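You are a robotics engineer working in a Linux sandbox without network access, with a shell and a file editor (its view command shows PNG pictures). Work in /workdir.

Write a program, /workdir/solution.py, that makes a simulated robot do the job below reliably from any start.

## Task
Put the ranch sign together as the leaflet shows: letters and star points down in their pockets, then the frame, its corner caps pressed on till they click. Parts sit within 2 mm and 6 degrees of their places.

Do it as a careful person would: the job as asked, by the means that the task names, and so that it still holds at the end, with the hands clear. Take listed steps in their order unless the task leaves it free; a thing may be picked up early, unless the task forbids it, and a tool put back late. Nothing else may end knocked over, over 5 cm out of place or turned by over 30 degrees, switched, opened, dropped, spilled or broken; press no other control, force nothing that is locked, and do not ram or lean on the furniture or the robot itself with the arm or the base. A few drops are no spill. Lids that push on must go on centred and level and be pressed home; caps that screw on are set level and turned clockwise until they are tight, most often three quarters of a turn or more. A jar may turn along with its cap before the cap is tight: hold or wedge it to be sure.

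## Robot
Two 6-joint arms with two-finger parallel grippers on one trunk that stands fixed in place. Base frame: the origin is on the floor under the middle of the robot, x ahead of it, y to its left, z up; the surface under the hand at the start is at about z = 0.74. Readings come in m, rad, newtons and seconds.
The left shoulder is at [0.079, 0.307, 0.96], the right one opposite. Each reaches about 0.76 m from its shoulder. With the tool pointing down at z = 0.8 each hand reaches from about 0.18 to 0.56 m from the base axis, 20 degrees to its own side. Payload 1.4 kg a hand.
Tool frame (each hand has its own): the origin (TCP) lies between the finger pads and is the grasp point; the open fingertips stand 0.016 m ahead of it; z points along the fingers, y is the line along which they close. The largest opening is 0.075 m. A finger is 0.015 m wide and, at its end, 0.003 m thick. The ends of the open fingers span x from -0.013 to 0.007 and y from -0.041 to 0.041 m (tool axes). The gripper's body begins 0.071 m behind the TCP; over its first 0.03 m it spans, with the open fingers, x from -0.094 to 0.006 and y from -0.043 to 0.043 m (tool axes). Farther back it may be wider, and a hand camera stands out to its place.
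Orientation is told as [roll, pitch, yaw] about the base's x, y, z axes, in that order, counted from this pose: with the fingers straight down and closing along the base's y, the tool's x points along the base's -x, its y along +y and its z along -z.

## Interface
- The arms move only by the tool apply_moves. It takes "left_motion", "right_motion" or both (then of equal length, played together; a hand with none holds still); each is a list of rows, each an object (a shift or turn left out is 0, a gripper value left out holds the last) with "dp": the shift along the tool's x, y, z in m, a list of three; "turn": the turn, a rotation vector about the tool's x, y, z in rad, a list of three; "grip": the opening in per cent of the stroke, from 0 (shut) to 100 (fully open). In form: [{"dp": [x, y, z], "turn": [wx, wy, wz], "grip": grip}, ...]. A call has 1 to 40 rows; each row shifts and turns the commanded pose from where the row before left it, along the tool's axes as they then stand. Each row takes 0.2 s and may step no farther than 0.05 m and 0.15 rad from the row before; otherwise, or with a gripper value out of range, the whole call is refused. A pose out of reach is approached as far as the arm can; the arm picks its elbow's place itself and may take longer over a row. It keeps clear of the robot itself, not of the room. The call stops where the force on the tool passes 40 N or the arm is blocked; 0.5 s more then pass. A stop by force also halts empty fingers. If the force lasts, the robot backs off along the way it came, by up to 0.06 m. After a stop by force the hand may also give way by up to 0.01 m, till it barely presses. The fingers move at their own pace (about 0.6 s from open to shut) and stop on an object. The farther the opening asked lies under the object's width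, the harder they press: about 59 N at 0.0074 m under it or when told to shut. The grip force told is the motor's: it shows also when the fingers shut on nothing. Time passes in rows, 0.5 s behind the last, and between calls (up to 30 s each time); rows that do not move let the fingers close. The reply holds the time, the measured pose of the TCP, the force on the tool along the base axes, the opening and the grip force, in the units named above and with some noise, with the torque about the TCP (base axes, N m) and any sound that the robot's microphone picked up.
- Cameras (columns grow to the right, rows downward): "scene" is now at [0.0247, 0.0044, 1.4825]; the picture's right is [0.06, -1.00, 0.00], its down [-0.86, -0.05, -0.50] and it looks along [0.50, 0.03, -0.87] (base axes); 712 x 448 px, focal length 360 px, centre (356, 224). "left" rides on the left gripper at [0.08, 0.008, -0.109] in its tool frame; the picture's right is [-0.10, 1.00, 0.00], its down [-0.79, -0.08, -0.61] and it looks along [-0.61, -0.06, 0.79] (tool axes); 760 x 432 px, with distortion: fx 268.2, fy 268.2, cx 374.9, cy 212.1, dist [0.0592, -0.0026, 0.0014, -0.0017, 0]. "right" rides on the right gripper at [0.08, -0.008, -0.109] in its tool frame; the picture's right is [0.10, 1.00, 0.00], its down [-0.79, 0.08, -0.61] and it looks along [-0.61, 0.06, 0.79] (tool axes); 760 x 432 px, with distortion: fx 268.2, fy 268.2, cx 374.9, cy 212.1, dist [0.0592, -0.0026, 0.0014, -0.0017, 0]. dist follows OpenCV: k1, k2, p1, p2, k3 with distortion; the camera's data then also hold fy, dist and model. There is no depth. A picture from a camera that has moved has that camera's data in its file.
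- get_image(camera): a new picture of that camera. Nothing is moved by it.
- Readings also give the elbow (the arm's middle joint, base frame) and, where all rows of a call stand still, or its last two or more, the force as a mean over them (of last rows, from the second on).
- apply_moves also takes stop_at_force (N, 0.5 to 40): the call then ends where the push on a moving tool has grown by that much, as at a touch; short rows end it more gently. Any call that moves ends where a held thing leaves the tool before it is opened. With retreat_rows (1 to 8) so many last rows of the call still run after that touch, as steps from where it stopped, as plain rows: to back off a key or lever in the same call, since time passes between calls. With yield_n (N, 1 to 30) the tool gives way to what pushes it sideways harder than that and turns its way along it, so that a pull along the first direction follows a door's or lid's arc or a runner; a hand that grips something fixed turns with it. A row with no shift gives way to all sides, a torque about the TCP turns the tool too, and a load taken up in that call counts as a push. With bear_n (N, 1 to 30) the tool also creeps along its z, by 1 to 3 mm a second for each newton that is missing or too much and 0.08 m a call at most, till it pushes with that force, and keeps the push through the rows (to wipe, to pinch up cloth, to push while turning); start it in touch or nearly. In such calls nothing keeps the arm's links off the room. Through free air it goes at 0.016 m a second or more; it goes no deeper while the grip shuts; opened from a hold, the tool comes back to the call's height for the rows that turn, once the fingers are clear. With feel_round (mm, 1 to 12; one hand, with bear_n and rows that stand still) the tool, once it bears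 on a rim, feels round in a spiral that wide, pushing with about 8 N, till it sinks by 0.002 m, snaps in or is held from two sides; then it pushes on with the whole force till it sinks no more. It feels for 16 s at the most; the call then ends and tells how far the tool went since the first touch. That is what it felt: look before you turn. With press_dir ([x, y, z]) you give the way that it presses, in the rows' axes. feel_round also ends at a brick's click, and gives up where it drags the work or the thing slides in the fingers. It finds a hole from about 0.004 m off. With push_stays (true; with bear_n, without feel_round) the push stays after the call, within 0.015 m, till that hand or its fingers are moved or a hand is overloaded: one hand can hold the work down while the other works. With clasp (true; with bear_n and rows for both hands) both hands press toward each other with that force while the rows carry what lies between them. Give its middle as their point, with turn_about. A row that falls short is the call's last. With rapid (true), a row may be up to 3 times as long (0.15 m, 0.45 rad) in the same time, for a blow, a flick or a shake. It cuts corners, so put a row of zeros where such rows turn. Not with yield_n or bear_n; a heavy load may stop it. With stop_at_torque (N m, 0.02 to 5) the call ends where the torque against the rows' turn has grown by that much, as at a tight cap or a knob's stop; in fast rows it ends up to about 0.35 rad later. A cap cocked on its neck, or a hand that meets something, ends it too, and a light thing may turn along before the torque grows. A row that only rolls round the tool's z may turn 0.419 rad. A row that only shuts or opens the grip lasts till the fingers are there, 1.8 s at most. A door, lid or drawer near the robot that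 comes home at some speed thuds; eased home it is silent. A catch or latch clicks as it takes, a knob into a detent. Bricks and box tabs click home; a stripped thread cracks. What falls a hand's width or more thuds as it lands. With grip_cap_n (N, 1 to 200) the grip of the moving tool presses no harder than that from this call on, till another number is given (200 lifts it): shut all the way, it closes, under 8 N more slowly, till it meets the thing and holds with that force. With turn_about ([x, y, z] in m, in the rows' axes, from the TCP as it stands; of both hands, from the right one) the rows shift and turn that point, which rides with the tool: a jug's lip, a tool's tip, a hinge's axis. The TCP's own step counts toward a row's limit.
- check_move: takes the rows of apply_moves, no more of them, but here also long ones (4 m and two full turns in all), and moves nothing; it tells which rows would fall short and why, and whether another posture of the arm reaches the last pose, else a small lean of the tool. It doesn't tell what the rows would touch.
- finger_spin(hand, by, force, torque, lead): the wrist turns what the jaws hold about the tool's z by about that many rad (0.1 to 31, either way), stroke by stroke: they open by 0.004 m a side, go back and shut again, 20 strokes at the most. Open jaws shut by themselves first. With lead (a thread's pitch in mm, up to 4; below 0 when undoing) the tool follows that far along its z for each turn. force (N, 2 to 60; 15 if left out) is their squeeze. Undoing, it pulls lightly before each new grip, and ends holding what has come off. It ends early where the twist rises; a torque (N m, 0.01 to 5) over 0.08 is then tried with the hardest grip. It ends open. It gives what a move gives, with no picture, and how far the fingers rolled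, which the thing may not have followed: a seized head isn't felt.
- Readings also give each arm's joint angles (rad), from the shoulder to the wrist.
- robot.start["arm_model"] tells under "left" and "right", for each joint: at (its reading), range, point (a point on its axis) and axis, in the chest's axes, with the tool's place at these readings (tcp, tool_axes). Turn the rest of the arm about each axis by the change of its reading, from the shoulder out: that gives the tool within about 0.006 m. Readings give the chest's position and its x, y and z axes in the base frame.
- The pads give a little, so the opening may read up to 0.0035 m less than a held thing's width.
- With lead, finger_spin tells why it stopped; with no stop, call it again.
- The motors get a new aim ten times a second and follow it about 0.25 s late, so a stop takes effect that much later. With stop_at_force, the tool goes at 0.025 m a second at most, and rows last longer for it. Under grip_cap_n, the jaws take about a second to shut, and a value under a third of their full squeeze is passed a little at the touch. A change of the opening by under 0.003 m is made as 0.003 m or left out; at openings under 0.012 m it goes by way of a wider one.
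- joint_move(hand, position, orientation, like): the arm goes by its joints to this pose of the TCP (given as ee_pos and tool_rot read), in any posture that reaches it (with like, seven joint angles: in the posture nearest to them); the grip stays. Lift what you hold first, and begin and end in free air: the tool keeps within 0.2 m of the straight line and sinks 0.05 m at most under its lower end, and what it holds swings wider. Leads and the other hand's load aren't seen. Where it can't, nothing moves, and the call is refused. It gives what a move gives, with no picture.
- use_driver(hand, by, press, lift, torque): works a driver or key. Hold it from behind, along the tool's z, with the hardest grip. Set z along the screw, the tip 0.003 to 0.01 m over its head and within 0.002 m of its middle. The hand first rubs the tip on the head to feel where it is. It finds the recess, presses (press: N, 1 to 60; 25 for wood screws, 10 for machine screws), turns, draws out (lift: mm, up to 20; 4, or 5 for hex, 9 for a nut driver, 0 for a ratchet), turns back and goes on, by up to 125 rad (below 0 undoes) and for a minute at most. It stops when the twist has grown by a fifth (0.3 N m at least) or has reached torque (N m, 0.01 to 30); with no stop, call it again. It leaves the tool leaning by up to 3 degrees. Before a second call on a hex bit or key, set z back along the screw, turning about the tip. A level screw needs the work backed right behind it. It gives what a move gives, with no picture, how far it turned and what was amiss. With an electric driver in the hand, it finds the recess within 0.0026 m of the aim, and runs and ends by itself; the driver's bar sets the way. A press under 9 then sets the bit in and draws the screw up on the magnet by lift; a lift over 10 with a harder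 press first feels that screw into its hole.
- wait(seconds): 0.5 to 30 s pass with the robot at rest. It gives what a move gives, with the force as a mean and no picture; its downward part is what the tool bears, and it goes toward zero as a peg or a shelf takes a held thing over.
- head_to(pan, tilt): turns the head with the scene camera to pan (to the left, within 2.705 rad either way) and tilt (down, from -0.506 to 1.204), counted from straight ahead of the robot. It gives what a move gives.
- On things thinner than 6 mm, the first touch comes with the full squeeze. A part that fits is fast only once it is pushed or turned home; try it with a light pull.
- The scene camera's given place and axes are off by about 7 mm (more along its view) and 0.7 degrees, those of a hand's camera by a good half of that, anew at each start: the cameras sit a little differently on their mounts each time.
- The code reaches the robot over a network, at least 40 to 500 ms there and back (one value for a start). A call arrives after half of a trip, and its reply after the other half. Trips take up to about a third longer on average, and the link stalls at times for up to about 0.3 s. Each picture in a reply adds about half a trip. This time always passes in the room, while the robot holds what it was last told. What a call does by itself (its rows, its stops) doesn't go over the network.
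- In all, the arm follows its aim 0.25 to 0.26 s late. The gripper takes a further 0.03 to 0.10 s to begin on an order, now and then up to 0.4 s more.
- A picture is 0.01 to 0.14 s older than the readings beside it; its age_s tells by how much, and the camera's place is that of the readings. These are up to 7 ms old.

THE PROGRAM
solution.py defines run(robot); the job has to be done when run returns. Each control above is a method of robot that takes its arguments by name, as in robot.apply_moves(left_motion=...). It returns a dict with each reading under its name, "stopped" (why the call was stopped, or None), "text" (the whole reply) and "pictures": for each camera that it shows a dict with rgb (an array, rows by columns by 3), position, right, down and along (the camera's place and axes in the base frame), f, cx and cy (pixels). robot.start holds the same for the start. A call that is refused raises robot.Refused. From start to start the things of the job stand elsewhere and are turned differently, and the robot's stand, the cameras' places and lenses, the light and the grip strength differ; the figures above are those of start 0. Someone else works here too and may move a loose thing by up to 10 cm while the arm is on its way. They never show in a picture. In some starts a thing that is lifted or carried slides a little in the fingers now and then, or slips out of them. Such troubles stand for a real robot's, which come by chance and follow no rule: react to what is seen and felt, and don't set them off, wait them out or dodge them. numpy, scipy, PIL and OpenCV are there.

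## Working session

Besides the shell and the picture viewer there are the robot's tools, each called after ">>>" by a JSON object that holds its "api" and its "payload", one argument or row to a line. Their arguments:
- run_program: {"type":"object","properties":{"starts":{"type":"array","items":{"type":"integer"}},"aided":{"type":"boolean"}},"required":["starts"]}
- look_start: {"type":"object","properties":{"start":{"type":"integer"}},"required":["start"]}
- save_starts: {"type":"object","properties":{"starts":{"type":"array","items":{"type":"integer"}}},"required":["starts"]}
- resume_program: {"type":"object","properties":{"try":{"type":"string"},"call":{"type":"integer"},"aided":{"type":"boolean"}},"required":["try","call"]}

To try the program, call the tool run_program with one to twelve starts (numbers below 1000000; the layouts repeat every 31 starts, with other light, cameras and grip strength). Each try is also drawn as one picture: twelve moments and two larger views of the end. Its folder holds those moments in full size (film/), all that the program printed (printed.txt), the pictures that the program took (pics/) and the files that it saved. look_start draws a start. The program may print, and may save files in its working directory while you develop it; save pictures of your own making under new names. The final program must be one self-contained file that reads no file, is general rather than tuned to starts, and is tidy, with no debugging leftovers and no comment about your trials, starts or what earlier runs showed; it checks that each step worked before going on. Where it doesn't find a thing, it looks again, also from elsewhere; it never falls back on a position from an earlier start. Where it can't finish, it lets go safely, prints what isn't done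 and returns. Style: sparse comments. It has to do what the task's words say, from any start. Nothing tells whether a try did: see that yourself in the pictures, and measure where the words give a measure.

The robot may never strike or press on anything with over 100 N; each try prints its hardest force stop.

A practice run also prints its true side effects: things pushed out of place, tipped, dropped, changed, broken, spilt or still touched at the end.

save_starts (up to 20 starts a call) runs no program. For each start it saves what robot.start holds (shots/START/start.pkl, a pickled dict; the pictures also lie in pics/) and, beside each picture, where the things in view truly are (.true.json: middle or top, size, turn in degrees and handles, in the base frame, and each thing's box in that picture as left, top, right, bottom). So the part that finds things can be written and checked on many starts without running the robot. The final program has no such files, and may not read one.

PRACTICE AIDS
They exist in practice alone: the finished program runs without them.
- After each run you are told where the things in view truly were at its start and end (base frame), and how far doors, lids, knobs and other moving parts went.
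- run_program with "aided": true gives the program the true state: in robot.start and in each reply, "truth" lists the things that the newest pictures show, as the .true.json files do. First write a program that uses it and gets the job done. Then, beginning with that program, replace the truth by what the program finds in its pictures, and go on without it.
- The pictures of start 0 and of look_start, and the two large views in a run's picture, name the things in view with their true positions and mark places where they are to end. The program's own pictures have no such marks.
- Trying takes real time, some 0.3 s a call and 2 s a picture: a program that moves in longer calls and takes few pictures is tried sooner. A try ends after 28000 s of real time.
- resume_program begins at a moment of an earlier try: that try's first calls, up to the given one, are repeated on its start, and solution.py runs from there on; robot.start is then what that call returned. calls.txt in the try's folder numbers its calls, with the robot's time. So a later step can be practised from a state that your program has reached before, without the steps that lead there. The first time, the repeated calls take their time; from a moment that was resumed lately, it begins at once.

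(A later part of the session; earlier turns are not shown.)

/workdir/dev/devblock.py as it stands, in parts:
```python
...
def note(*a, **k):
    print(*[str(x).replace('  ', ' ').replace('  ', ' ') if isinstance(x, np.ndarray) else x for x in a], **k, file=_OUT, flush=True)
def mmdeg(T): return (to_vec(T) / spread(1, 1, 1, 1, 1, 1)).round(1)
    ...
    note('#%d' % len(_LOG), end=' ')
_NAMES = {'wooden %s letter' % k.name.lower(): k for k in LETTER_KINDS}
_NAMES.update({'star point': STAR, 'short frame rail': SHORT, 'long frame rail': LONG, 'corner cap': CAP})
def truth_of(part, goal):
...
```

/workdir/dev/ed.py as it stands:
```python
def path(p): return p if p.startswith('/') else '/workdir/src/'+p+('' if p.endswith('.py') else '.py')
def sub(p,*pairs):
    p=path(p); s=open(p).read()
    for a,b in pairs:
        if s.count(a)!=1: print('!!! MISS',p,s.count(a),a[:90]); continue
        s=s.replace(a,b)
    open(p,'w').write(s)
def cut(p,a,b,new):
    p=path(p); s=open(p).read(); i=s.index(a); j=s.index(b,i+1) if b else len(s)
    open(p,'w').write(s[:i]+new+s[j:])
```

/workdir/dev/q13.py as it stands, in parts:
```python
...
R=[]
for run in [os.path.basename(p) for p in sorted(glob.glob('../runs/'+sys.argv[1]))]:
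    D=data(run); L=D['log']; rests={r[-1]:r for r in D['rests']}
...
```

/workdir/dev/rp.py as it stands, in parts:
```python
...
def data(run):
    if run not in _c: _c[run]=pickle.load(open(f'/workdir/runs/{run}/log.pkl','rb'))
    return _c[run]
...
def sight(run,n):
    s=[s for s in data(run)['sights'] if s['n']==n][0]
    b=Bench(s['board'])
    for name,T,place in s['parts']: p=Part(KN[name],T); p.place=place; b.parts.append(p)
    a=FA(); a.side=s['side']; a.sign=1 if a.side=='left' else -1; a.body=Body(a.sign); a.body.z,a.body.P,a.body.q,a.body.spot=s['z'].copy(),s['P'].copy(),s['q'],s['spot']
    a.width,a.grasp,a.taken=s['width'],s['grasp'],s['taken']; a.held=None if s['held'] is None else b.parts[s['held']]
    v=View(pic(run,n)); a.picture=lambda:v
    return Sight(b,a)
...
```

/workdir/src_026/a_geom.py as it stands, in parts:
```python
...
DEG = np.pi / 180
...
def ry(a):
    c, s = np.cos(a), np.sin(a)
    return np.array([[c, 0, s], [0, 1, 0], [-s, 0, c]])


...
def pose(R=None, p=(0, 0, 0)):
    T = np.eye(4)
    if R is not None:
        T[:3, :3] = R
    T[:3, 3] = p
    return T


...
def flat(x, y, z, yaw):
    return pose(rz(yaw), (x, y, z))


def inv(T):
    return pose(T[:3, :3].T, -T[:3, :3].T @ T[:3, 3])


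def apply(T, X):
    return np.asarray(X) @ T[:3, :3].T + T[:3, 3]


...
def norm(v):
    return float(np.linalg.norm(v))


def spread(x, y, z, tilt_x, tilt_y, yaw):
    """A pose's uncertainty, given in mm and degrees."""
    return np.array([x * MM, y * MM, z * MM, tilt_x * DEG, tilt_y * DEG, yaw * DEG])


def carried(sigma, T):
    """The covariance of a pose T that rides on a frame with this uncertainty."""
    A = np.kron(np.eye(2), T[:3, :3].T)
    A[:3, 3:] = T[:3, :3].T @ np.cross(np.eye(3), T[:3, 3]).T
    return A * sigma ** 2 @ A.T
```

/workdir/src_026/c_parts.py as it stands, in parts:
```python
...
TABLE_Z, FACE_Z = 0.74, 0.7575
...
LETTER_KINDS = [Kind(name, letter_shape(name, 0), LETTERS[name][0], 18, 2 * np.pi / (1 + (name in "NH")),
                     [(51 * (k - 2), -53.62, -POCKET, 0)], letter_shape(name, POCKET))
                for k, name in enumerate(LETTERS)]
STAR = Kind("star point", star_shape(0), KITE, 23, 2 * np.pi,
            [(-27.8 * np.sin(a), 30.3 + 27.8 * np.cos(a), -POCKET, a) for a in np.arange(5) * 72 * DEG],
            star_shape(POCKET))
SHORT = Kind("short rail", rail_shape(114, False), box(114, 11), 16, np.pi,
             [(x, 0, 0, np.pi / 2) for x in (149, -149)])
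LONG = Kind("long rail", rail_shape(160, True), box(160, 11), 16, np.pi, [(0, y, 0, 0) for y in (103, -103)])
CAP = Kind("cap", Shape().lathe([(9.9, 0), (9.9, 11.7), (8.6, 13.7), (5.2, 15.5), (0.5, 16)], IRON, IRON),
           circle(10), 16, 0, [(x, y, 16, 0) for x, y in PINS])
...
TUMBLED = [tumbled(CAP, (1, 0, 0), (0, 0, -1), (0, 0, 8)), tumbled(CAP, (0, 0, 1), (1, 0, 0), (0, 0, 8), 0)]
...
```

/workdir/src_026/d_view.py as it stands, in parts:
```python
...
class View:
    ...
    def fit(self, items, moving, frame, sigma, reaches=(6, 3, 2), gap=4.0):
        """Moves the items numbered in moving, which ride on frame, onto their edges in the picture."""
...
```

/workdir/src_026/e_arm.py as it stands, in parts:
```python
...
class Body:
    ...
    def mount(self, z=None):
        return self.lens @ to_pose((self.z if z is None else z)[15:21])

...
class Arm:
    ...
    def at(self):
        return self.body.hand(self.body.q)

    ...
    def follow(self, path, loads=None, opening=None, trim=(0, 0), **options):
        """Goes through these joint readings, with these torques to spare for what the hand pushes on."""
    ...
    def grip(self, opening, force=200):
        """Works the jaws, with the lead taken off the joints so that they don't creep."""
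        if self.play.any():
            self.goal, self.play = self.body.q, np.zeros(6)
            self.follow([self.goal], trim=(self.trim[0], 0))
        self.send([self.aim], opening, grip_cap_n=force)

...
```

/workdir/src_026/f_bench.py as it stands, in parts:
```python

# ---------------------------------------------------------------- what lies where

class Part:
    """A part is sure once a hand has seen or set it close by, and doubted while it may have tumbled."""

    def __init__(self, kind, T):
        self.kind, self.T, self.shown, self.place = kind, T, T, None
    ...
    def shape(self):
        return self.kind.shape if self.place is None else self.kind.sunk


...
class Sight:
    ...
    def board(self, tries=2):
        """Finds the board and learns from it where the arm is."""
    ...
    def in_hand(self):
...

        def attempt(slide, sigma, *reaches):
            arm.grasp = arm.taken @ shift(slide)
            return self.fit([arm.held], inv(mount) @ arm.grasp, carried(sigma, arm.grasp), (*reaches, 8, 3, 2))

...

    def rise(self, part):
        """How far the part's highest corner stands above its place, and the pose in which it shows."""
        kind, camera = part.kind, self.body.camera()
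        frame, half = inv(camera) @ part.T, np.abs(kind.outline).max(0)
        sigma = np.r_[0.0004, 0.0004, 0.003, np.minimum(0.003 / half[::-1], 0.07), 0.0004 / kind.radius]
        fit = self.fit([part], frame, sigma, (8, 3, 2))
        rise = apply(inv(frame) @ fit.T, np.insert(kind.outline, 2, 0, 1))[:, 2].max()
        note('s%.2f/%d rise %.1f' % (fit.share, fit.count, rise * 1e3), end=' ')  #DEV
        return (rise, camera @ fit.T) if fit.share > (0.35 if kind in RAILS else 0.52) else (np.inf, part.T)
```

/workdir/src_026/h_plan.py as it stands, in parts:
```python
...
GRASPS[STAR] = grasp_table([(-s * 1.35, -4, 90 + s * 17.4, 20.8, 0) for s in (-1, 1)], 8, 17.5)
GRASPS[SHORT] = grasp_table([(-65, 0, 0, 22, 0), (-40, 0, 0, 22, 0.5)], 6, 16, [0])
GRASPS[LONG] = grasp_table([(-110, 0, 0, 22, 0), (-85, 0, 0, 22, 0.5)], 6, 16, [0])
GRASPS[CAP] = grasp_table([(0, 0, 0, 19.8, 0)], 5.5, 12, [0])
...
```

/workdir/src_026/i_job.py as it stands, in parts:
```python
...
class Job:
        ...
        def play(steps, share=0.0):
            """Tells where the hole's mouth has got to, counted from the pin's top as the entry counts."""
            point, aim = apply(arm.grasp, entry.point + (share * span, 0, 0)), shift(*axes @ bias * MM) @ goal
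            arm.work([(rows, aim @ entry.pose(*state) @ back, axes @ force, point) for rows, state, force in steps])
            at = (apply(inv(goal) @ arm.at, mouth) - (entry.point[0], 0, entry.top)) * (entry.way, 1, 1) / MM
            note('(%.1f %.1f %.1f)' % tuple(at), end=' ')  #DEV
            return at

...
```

View /workdir/view/a.png

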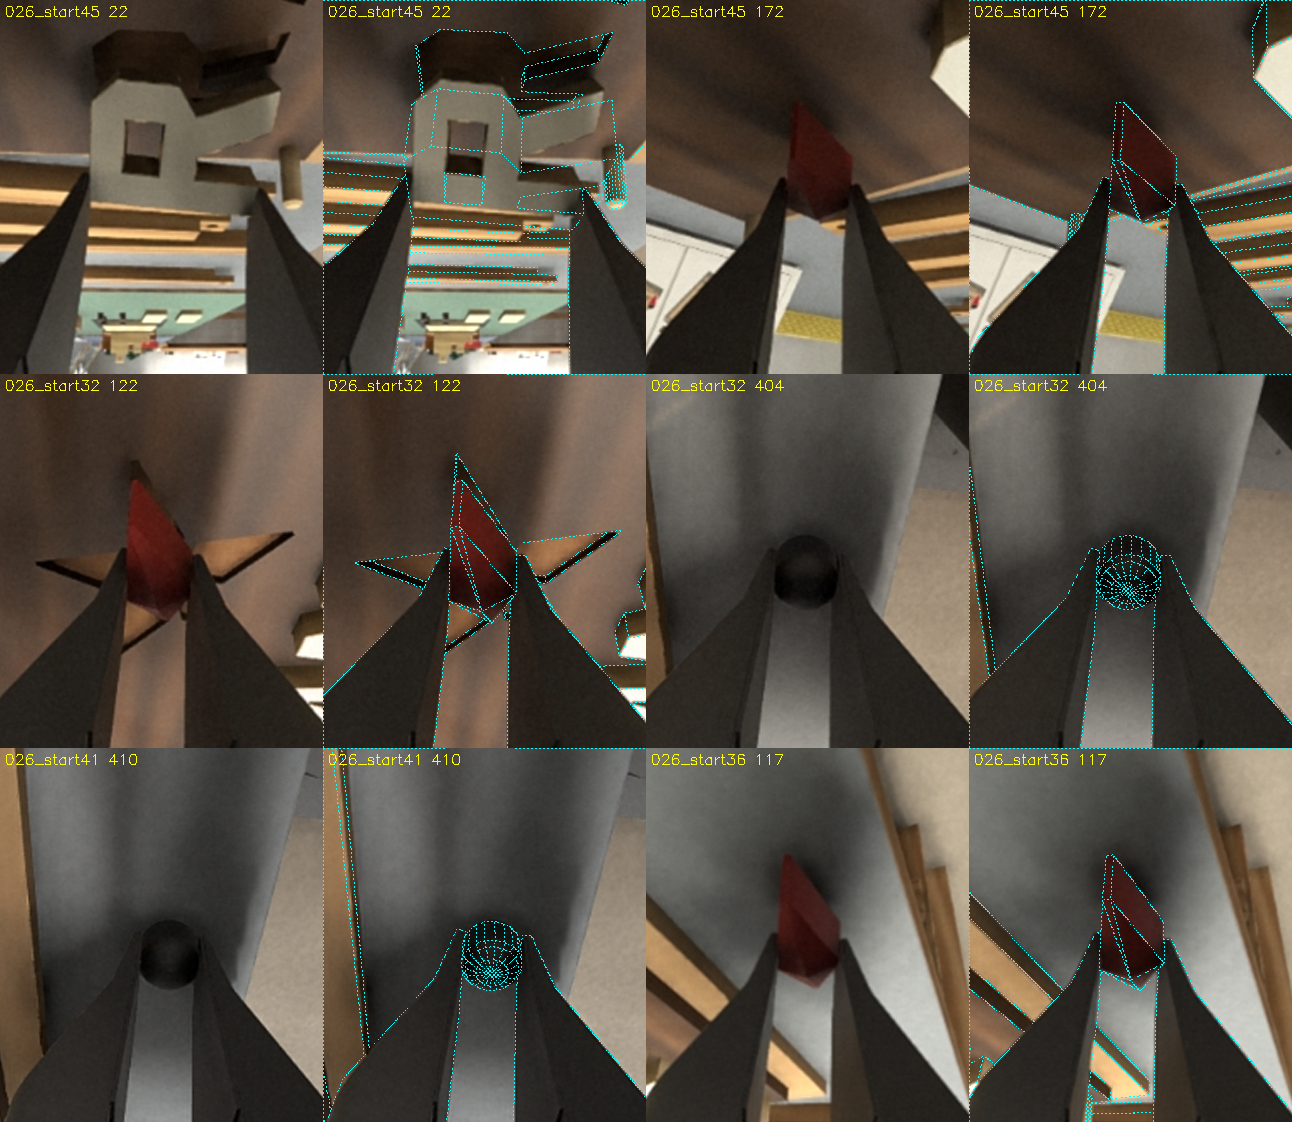

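```bash
cd /workdir/dev; cat > q14.py <<'E'
from rp import *
import os
NM={'wooden %s letter' % k.name.lower(): k for k in LETTER_KINDS}; NM.update({'star point': STAR, 'short frame rail': SHORT, 'long frame rail': LONG, 'corner cap': CAP})
R=[]
for run in [os.path.basename(p) for p in sorted(glob.glob('../runs/'+sys.argv[1]))]:
    D=data(run); L=D['log']
    end=[l for l in L if 'truth' in l['reply']][-1]['reply']['truth']
    c=np.mean([t['centre'] for t in end if 'letter' in t['name']],0); TB=flat(c[0]+.0536,c[1],FACE_Z,-np.pi/2)
    for s in D['sights']:
        if s['by']!='hover' or s['held'] is None: continue
        S=sight(run,s['n']); arm=S.arm; k=arm.held.kind
        if k in TUMBLED: continue
        S.board(); mount=S.body.mount()
        def attempt(slide,turn,sigma,*reaches):
            along=np.cross((0,1,0),arm.taken[:3,2])
            arm.grasp=pose(ry(turn*DEG),slide*along)@arm.taken
            return S.fit([arm.held],inv(mount)@arm.grasp,carried(sigma,arm.grasp),(*reaches,8,3,2))
        f=attempt(0,0,spread(1.5, 0.5, 1.5, 0.7, 2, 1))
        if f.share>.7: continue
        O=[attempt(x,a,spread(5,1,5,2,8,3),24) for x,a in ((0,0),(-.008,0),(.008,0),(0,-12),(0,12))]
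        o=max(O,key=lambda f:f.share)
        def mid(f):
            X=apply(TB@inv(S.bench.board)@arm.at@mount@f.T,np.array([(k.shape.V.min(0)+k.shape.V.max(0))/2])); return X[0]
        T=[t for t in L[s['n']-1]['reply']['truth'] if NM.get(t['name']) is k]
        t=min(T,key=lambda t:norm(t['centre']-mid(f))) if T else None
        ok=t and norm(t['centre']-mid(f))<.04
        e=[norm(mid(x)-t['centre'])*1e3 if ok else -1 for x in (f,o)]
        d=mmdeg(mount@o.T@inv(mount@f.T))
        if o.share>f.share+.035 or e[0]>3.5: print(run[9:],s['n'],k.name[:5],'%.2f/%d %.2f/%d'%(f.share,f.count,o.share,o.count),O.index(o),'err %.1f %.1f'%tuple(e),d[[0,2,4]],flush=True)
        R.append(e)
R=np.array(R); print(len(R),np.median(R[R[:,0]>0],0))
E
python q14.py '021_*' > /tmp/a.txt & python q14.py '026_*' > /tmp/b.txt; wait; cat /tmp/a.txt /tmp/b.txt
```

```text
62 149 star  0.52/147 0.52/149 4 err 3.5 3.4 [ 0.1 -0.2 -0.2]
62 157 star  0.55/157 0.56/158 4 err 3.6 3.3 [ 0.1 -0.2  0. ]
62 218 star  0.68/195 0.72/207 1 err 1.7 1.7 [ 0.  -0.1  0. ]
62 256 star  0.47/118 0.50/128 1 err 2.5 2.0 [ 0.4 -0.4 -0.7]
62 378 cap 0.60/33 0.76/44 3 err 14.8 4.0 [-5.4  9.2 -2.9]
62 388 cap 0.58/33 0.84/49 2 err 15.3 4.8 [-5.3  8.8 -5.1]
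62 419 cap 0.69/36 0.75/39 4 err -1.0 -1.0 [-0.3  0.5 -0.1]
64 155 star  0.50/118 0.50/115 2 err 3.7 4.8 [-0.6  0.9 -0.2]
64 397 cap 0.00/0 0.15/8 2 err -1.0 -1.0 [-9.3 -0.7 -0.4]
64 409 cap 0.62/36 0.68/38 0 err -1.0 -1.0 [ 0.5 -0.6 -0.3]
69 146 star  0.30/77 0.42/102 0 err 1.6 4.7 [-1.2  3.4 -9.2]
69 166 star  0.27/70 0.40/99 2 err 1.6 3.1 [-0.   1.3 -8.3]
69 230 star  0.53/140 0.59/153 4 err 1.8 2.1 [-0.8  1.4 -0.2]
69 242 star  0.48/128 0.48/128 0 err 4.2 4.3 [-0.   0.1 -0.2]
69 350 star  0.38/106 0.40/108 4 err 3.9 4.7 [-0.3  0.8 -0.3]
69 510 long  0.39/184 0.45/217 3 err 1.1 13.3 [ 8.8 -6.4 -3.2]
74 91 star  0.60/167 0.65/189 4 err 1.7 2.7 [-0.6  1.   0. ]
74 103 star  0.56/152 0.58/156 1 err 3.9 4.4 [-0.3  0.4 -0.1]
74 163 star  0.36/93 0.36/94 0 err 4.2 5.2 [-0.5  0.9 -0.3]
74 241 short 0.56/215 0.58/226 4 err 4.2 1.6 [-0.5  1.5  3.5]
74 268 long  0.55/139 0.59/161 2 err 3.0 3.1 [-0.1  0.2 -0.1]
74 361 long  0.63/172 0.71/203 3 err 3.3 2.0 [-2.4 -0.1 -0.1]
74 433 cap 0.36/20 0.41/18 3 err -1.0 -1.0 [-10.6  -1.9 -17.4]
81 56 N 0.55/167 0.72/208 2 err 6.0 4.9 [-6.5  8.5 -0.8]
81 116 star  0.37/94 0.40/104 4 err 3.2 5.2 [-0.7  1.7 -1.1]
81 153 star  0.42/108 0.50/128 1 err 2.1 2.1 [-0.8  1.2 -0.1]
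81 183 star  0.38/97 0.42/107 2 err 1.4 2.8 [-1.   1.5  0.6]
81 279 star  0.40/80 0.50/104 3 err 0.7 1.9 [-1.   1.4  0.3]
81 420 cap 0.59/35 0.65/37 1 err -1.0 -1.0 [ 0.4 -0.  -1.5]
90 92 star  0.64/156 0.68/188 4 err 1.7 2.2 [-0.4  0.6 -0.1]
90 104 star  0.35/109 0.36/111 4 err 3.8 4.7 [-0.4  0.8 -0.3]
90 140 star  0.29/84 0.33/85 2 err 2.4 4.5 [-1.1  2.1 -0.4]
90 270 long  0.56/213 0.73/244 2 err 14.3 1.8 [-14.8  -0.1   0.3]
90 281 long  0.50/168 0.72/348 2 err 13.0 0.7 [-13.4  -0.9  -0.1]
90 291 long  0.48/162 0.65/330 2 err 12.0 2.0 [-12.9   0.   -0.4]
90 300 long  0.26/79 0.45/116 2 err 16.5 1.9 [-14.8  -1.5  -2.2]
90 317 long  0.50/195 0.69/221 2 err 14.9 2.4 [-14.8   2.8  -0. ]
90 364 long  0.37/119 0.59/177 0 err 10.5 0.7 [-10.    0.1   0.4]
90 406 cap 0.67/42 0.72/46 4 err -1.0 -1.0 [-2.2  0.5 11.6]
90 422 cap 0.58/37 0.67/39 2 err 1.6 2.5 [-2.6  2.   3.5]
90 436 cap 0.53/28 0.58/29 4 err -1.0 -1.0 [-2.1  1.1  6.2]
115 [1.8904 2.191 ]
32 232 star  0.52/140 0.51/138 4 err 3.7 3.9 [-0.1  0.1 -0.1]
32 323 long  0.52/188 0.65/235 4 err 4.1 1.7 [-3.1 -0.1  0.1]
32 404 cap 0.00/0 0.53/26 3 err 1.7 19.8 [-14.4  -4.2 -20.1]
36 147 star  0.50/133 0.52/136 2 err 3.7 3.1 [-0.5  0.9 -0.7]
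36 338 long  0.26/124 0.36/169 4 err 7.8 0.3 [-6.9  3.9  0.2]
39 175 star  0.39/107 0.43/117 0 err 3.2 3.6 [-0.2  0.4 -0.3]
39 284 long  0.65/290 0.77/332 0 err 3.7 1.3 [-4.3  0.8 -0. ]
40 393 cap 0.51/29 0.62/34 1 err -1.0 -1.0 [ 2.7 -1.5 -4.5]
41 138 star  0.57/137 0.61/147 2 err 1.1 1.7 [-0.4  0.6  0. ]
41 167 star  0.47/117 0.51/128 1 err 3.2 4.7 [-0.7  1.3 -0.4]
41 410 cap 0.00/0 0.42/25 2 err -1.0 -1.0 [-14.4   0.1  -3.6]
41 424 cap 0.65/40 0.75/44 2 err -1.0 -1.0 [-0.9  0.2  4. ]
45 22 R 0.20/86 0.65/313 1 err 9.5 1.2 [ 10.8   3.3 -36.5]
45 26 R 0.21/98 0.69/327 3 err 3.6 1.2 [ 4.8  0.7 -8. ]
45 83 H 0.70/298 0.70/299 0 err 4.3 4.1 [ 0.1 -0.2 -0.2]
45 158 star  0.53/153 0.58/169 2 err 1.3 1.3 [-0.   0.   0.1]
45 216 star  0.50/135 0.54/146 2 err 2.9 4.4 [-0.8  1.3 -0.4]
45 317 long  0.48/143 0.57/133 3 err 3.0 26.2 [  1.5  -5.  -12.8]
45 362 cap 0.55/32 0.72/46 4 err 0.8 0.9 [-0.8  0.3  2.9]
45 436 cap 0.66/35 0.79/49 4 err -1.0 -1.0 [ 0.4 -2.1  5.2]
77 [2.1877 2.1239]
```

```bash
cd /workdir/dev; cat > e1.py <<'E'
from ed import *
sub('e_arm',
('''        """Works the jaws, with the lead taken off the joints so that they don't creep."""
        if self.play.any():
            self.goal, self.play = self.body.q, np.zeros(6)
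            self.follow([self.goal], trim=(self.trim[0], 0))
''','''        """Works the jaws, with most of the lead taken off the joints so that they don't creep."""
        if np.abs(self.play).max() > 0.5:
            self.play = 0.35 * self.play
            self.follow([self.goal], trim=self.trim)
'''))
cut('f_bench','        def attempt(slide, sigma','    def rise(','''        def attempt(slide, turn, sigma, *reaches):
            arm.grasp = pose(ry(turn * DEG), slide * np.cross((0, 1, 0), arm.taken[:3, 2])) @ arm.taken
            return self.fit([arm.held], inv(mount) @ arm.grasp, carried(sigma, arm.grasp), (*reaches, 8, 3, 2))

        fit = attempt(0, 0, spread(1.5, 0.5, 1.5, 0.7, 2, 1))
        note('h%.2f' % fit.share, end='')  #DEV
        if fit.count and fit.share < 0.7:
            others = [attempt(*start, spread(5, 1, 5, 2, 8, 3), 24) for start in SLIPS]
            note('|%.2f' % max(other.share for other in others), end='')  #DEV
            others = [other for other in others if other.share > max(fit.share + 0.09, 0.3) and other.count > 1.1 * fit.count]
            if others:
                fit = max(others, key=lambda other: other.share)
                note(' SLID', mmdeg(mount @ fit.T @ inv(arm.taken)), end=' ')  #DEV
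                arm.taken = mount @ fit.T
        note('', mmdeg(mount @ fit.T @ inv(arm.taken)), end=' ')  #DEV
        arm.grasp = mount @ fit.T if fit.share > 0.25 else arm.taken

''')
sub('f_bench',('''# ---------------------------------------------------------------- what lies where

''','''# ---------------------------------------------------------------- what lies where

SLIPS = ((0, 0), (-0.008, 0), (0.008, 0), (0, -12), (0, 12))


'''))
sub('h_plan',('[(-65, 0, 0, 22, 0), (-40, 0, 0, 22, 0.5)], 6, 16','[(-65, 0, 0, 22, 0), (-40, 0, 0, 22, 0.5)], 5.5, 16'),
('[(-110, 0, 0, 22, 0), (-85, 0, 0, 22, 0.5)], 6, 16','[(-110, 0, 0, 22, 0), (-85, 0, 0, 22, 0.5)], 5.5, 16'))
E
python e1.py; grep -h "^  try.* S(" ../runs/026_*/out.txt | grep -v snap | sed 's/b0[^h]*h/h/; s/  try //' | cut -c1-330
```

```text
0 #252 h0.71 [-0.6 0.1 -0.7 -0.3 -1.2 -0.4] (-8.0 1.4 -0.9) (-3.8 -0.7 -0.8) S(4.2 0.5 -1.8) (2.9 0.3 -8.5) (1.3 0.9 -10.4) (1.9 0.2 -24.4) end [ 1.9 1. -0.5 0.2 0.3 0.4] HOME
0 #272 h0.76 [-1.4 0.1 0.4 -0.1 -0.9 0.1] (-5.3 4.4 0.1) (-3.4 -1.9 -0.2) S(4.7 2.5 -5.0) (2.8 0.9 -16.7) (3.2 0.7 -13.6) (2.6 -0.2 -24.2) end [ 2.6 0.3 0.8 0.1 -0.3 0.3] HOME
0 #305 h0.68 [-1.6 0. 0. 0.1 -0.1 -0.4] (-6.3 -0.5 -0.4) S(2.1 0.0 -1.0) (1.2 -0.5 -10.3) (-0.8 0.2 -9.6) (-0.9 0.8 -15.8) end [-1. 2.5 -1.3 0.3 0.8 0.6] HOME
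0 (via 21 0 ) #323 h0.52|0.65 [-1.6 -0.3 -1.1 -0.9 3.2 -0. ] (-6.4 -1.0 -0.3) S(1.8 -0.0 -6.7) (1.0 0.5 -16.1) (-1.7 0.6 -13.0) (-1.3 1.9 -16.5) end [-1.3 3.3 -0.7 0.4 0.3 0.5] HOME
0 #270 h0.69 [ 1. 0.1 -1.2 -0.2 -0.5 -0.3] (-5.0 1.3 0.7) S(0.8 -1.6 -4.1) (0.1 -1.3 -8.0) (-0.6 0.4 -8.0) (-1.3 0.1 -22.6) end [-1.4 0.9 1.1 0. 0.5 0.4] HOME
0 #290 h0.75 [ 1.3 0.1 -0.8 -0.5 -0.5 -0.3] (-9.0 1.6 1.1) (-5.4 0.2 0.9) S(2.0 0.6 -5.5) (1.2 -0.3 -12.6) (0.9 -0.3 -12.9) (0.3 -1.3 -22.9) end [ 0.3 -1.2 0.1 0. 0.8 0.1] HOME
0 (via 21 0 ) #320 h0.82 [-1.9 0.1 0.7 0. -0.5 -0.3] (-5.4 -1.9 0.0) S(2.8 -1.0 -3.7) (2.0 -1.3 -11.6) (0.2 -0.2 -10.5) (0.2 -1.1 -15.7) end [ 0.2 -0.2 0.2 -0.1 0.3 0.4] HOME
3 (via 21 0 ) #338 h0.26|0.36 [ 1.8 0.1 -0.9 0.3 0.3 0.2] (-6.9 0.3 -1.2) (-3.0 -0.3 -4.7) S(2.1 -1.2 -3.8) (1.1 -4.1 -2.5) (-5.2 0.3 -3.8) S(7.6 1.4 -3.5) (8.5 -0.0 -12.1) (6.1 0.1 -10.2) (-1.1 20.2 -22.6) end [-1.2 21.8 -8.6 8.7 1. 0.1] HOME
0 #211 h0.73 [-0.6 0.1 -1. -0. -0.1 -0.1] (-5.9 0.2 0.3) S(-0.1 1.4 0.2) (-0.5 0.6 0.0) (-4.8 2.5 0.2) S(4.2 2.9 0.1) (2.1 0.7 -10.4) (1.3 1.1 -9.9) (2.2 0.2 -24.2) end [ 2.2 0.7 0.2 -0.1 0.1 0.3] HOME
0 #232 h0.65 [-1.6 0.2 0.8 0.4 -0.3 -0. ] (-3.5 2.2 0.3) (-5.6 -0.5 0.4) S(4.6 1.8 -8.6) (2.8 0.2 -15.2) (1.0 -0.5 -13.6) (1.7 -1.4 -24.2) end [ 1.7 -1. 0.4 -0. -0.1 0.2] HOME
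0 #264 h0.74 [-1.2 0. 0.2 -0.3 -0.3 -0.2] (-7.5 -2.2 -0.4) (-1.6 -0.3 -0.4) S(1.8 0.6 -2.7) (1.0 0.5 -9.6) (-0.8 1.0 -9.9) (-0.6 1.3 -15.7) end [-0.6 1.8 -0.1 -0.1 0.3 0.2] HOME
0 #284 h0.65 [ 2.1 -0.1 -1.3 0.1 4.1 0.3] (-7.4 -2.9 -1.7) (-3.5 0.6 -3.5) S(-0.5 0.2 -10.1) (-1.7 0.4 -11.2) (-2.2 1.3 -10.7) (-2.1 1.2 -17.9) end [-2.2 1.5 -3.1 0. 0.6 0.1] HOME
0 #272 h0.68 [-1.3 -0.3 -1.3 -0.5 3.1 -0.4] (-3.8 -0.8 1.4) S(1.6 1.0 -0.6) (0.4 0.9 -10.2) (-0.2 1.5 -10.9) (1.0 1.6 -22.8) end [ 1. 2. 1.9 0.2 -0.1 0.2] HOME
0 #291 h0.69 [ 0.5 -0.4 -2.3 -1.2 -0. 0. ] (-5.3 0.7 -0.3) S(3.4 0.7 -0.4) (1.7 1.6 -12.2) (1.4 1.5 -12.6) (0.9 0.3 -24.0) end [0.9 0.6 0.4 0. 0.1 0.1] HOME
0 #322 h0.74 [-0.8 -0.3 -1. -0.1 0. -0.1] (-6.6 -2.4 0.5) (-3.7 -0.5 0.2) S(2.4 -0.7 -1.7) (1.2 -0.4 -9.3) (-1.7 0.7 -9.7) (-0.5 0.9 -15.6) end [-0.5 1.6 -0.2 -0. 0.4 0.3] HOME
0 #345 h0.68 [-0.5 -0.4 -0.9 -0.3 0.4 0.3] (-5.3 0.7 -1.6) S(2.8 -0.3 -2.6) (1.8 0.1 -16.9) (-0.2 0.2 -12.5) (-1.5 0.9 -17.7) end [-1.5 1.2 -2.4 0.2 0.5 0.1] HOME
0 #245 h0.72 [ 0.1 0. -0.3 0.2 -0.1 -0.4] (-5.3 -1.0 0.1) S(1.9 0.8 -3.2) (1.0 0.5 -10.1) (-0.6 0.6 -11.0) (0.9 0.6 -24.3) end [ 0.9 1.3 0.2 -0.2 -0. 0.4] HOME
0 #263 h0.73 [-0.4 -0.1 -0.2 -0.1 -0.1 -0.4] (-8.5 0.5 -0.6) (-5.1 0.4 -0.3) S(4.7 0.1 -0.6) (3.6 1.0 -12.1) (2.4 0.9 -13.5) (1.8 -0.2 -23.3) end [ 1.8 1. -0.2 -0.3 0.8 0.6] HOME
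0 #293 h0.61|0.61 [-0.2 -0. -0.9 0.6 -0.9 -0.3] (-5.0 -1.6 0.3) S(2.3 -0.6 -1.0) (1.4 -0.3 -9.6) (-1.2 0.4 -9.9) (-1.2 1.0 -15.1) end [-1.2 2.7 0.5 0.3 0.4 0.6] HOME
0 #311 h0.57|0.57 [-0.9 -0.2 -0.3 0.2 0.4 -0.2] (-7.1 -2.1 -1.0) (-4.3 -1.8 -1.1) S(2.4 -0.4 -7.9) (1.2 -0.3 -15.3) (-0.8 -0.0 -14.5) (0.2 0.9 -17.1) end [ 0.1 1.6 -1.9 -0.2 0.5 0.3] HOME
0 #249 h0.76 [-0.2 -0.1 -0.8 0.1 -0.9 0. ] (-6.8 0.9 0.4) (-2.2 -0.9 0.4) S(1.8 1.5 -1.2) (0.9 0.9 -7.6) (-0.2 1.5 -8.8) (-0.0 1.3 -23.0) end [-0. 1.8 0.4 0.1 0.6 0.3] HOME
0 #268 h0.76 [ 0.1 0.1 -0.4 -0.3 -1.1 0.2] (-5.3 2.3 0.3) (-5.0 1.9 0.4) S(4.2 1.9 -7.3) (2.9 0.7 -13.9) (2.4 0.3 -13.7) (2.6 -0.6 -23.4) end [ 2.6 -0.5 0.9 0.4 0.1 0.1] HOME
0 #298 h0.69 [ 0.5 -0.1 -0.6 -0.2 0. -0.2] (-7.7 0.2 -1.2) (-4.0 -1.0 -0.8) S(2.8 -0.4 -3.0) (1.6 -0.3 -9.3) (-1.3 -0.4 -9.2) (0.4 0.1 -16.1) end [ 0.3 0.9 -0.6 -0.1 0.4 0.3] HOME
0 (via 21 0 ) #317 h0.48|0.47 [ 0.6 -0.3 -1.1 0.1 0.4 -0.1] (-6.7 0.6 -1.8) (-2.7 -3.6 -1.9) (-4.5 0.3 -2.2) S(3.4 -1.1 -9.2) (1.7 -0.5 -17.7) (-0.9 -0.0 -13.3) (-1.3 1.3 -18.1) end [-1.4 1.9 -3.1 -0.2 0.6 0.2] HOME
```

```bash
cd /workdir; ls; wc -l src/*.py; ls runs | tail -8
```

```text
dev
pics
runs
shots
solution.py
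src
src_015
src_016
src_017
src_021
src_026
start0
view
    98 src/a_geom.py
    72 src/b_mesh.py
   142 src/c_parts.py
   221 src/d_view.py
   325 src/e_arm.py
   241 src/f_bench.py
   225 src/g_survey.py
   374 src/h_plan.py
   426 src/i_job.py
  2124 total
024_start62
025_start62
026_start32
026_start36
026_start39
026_start40
026_start41
026_start45
```

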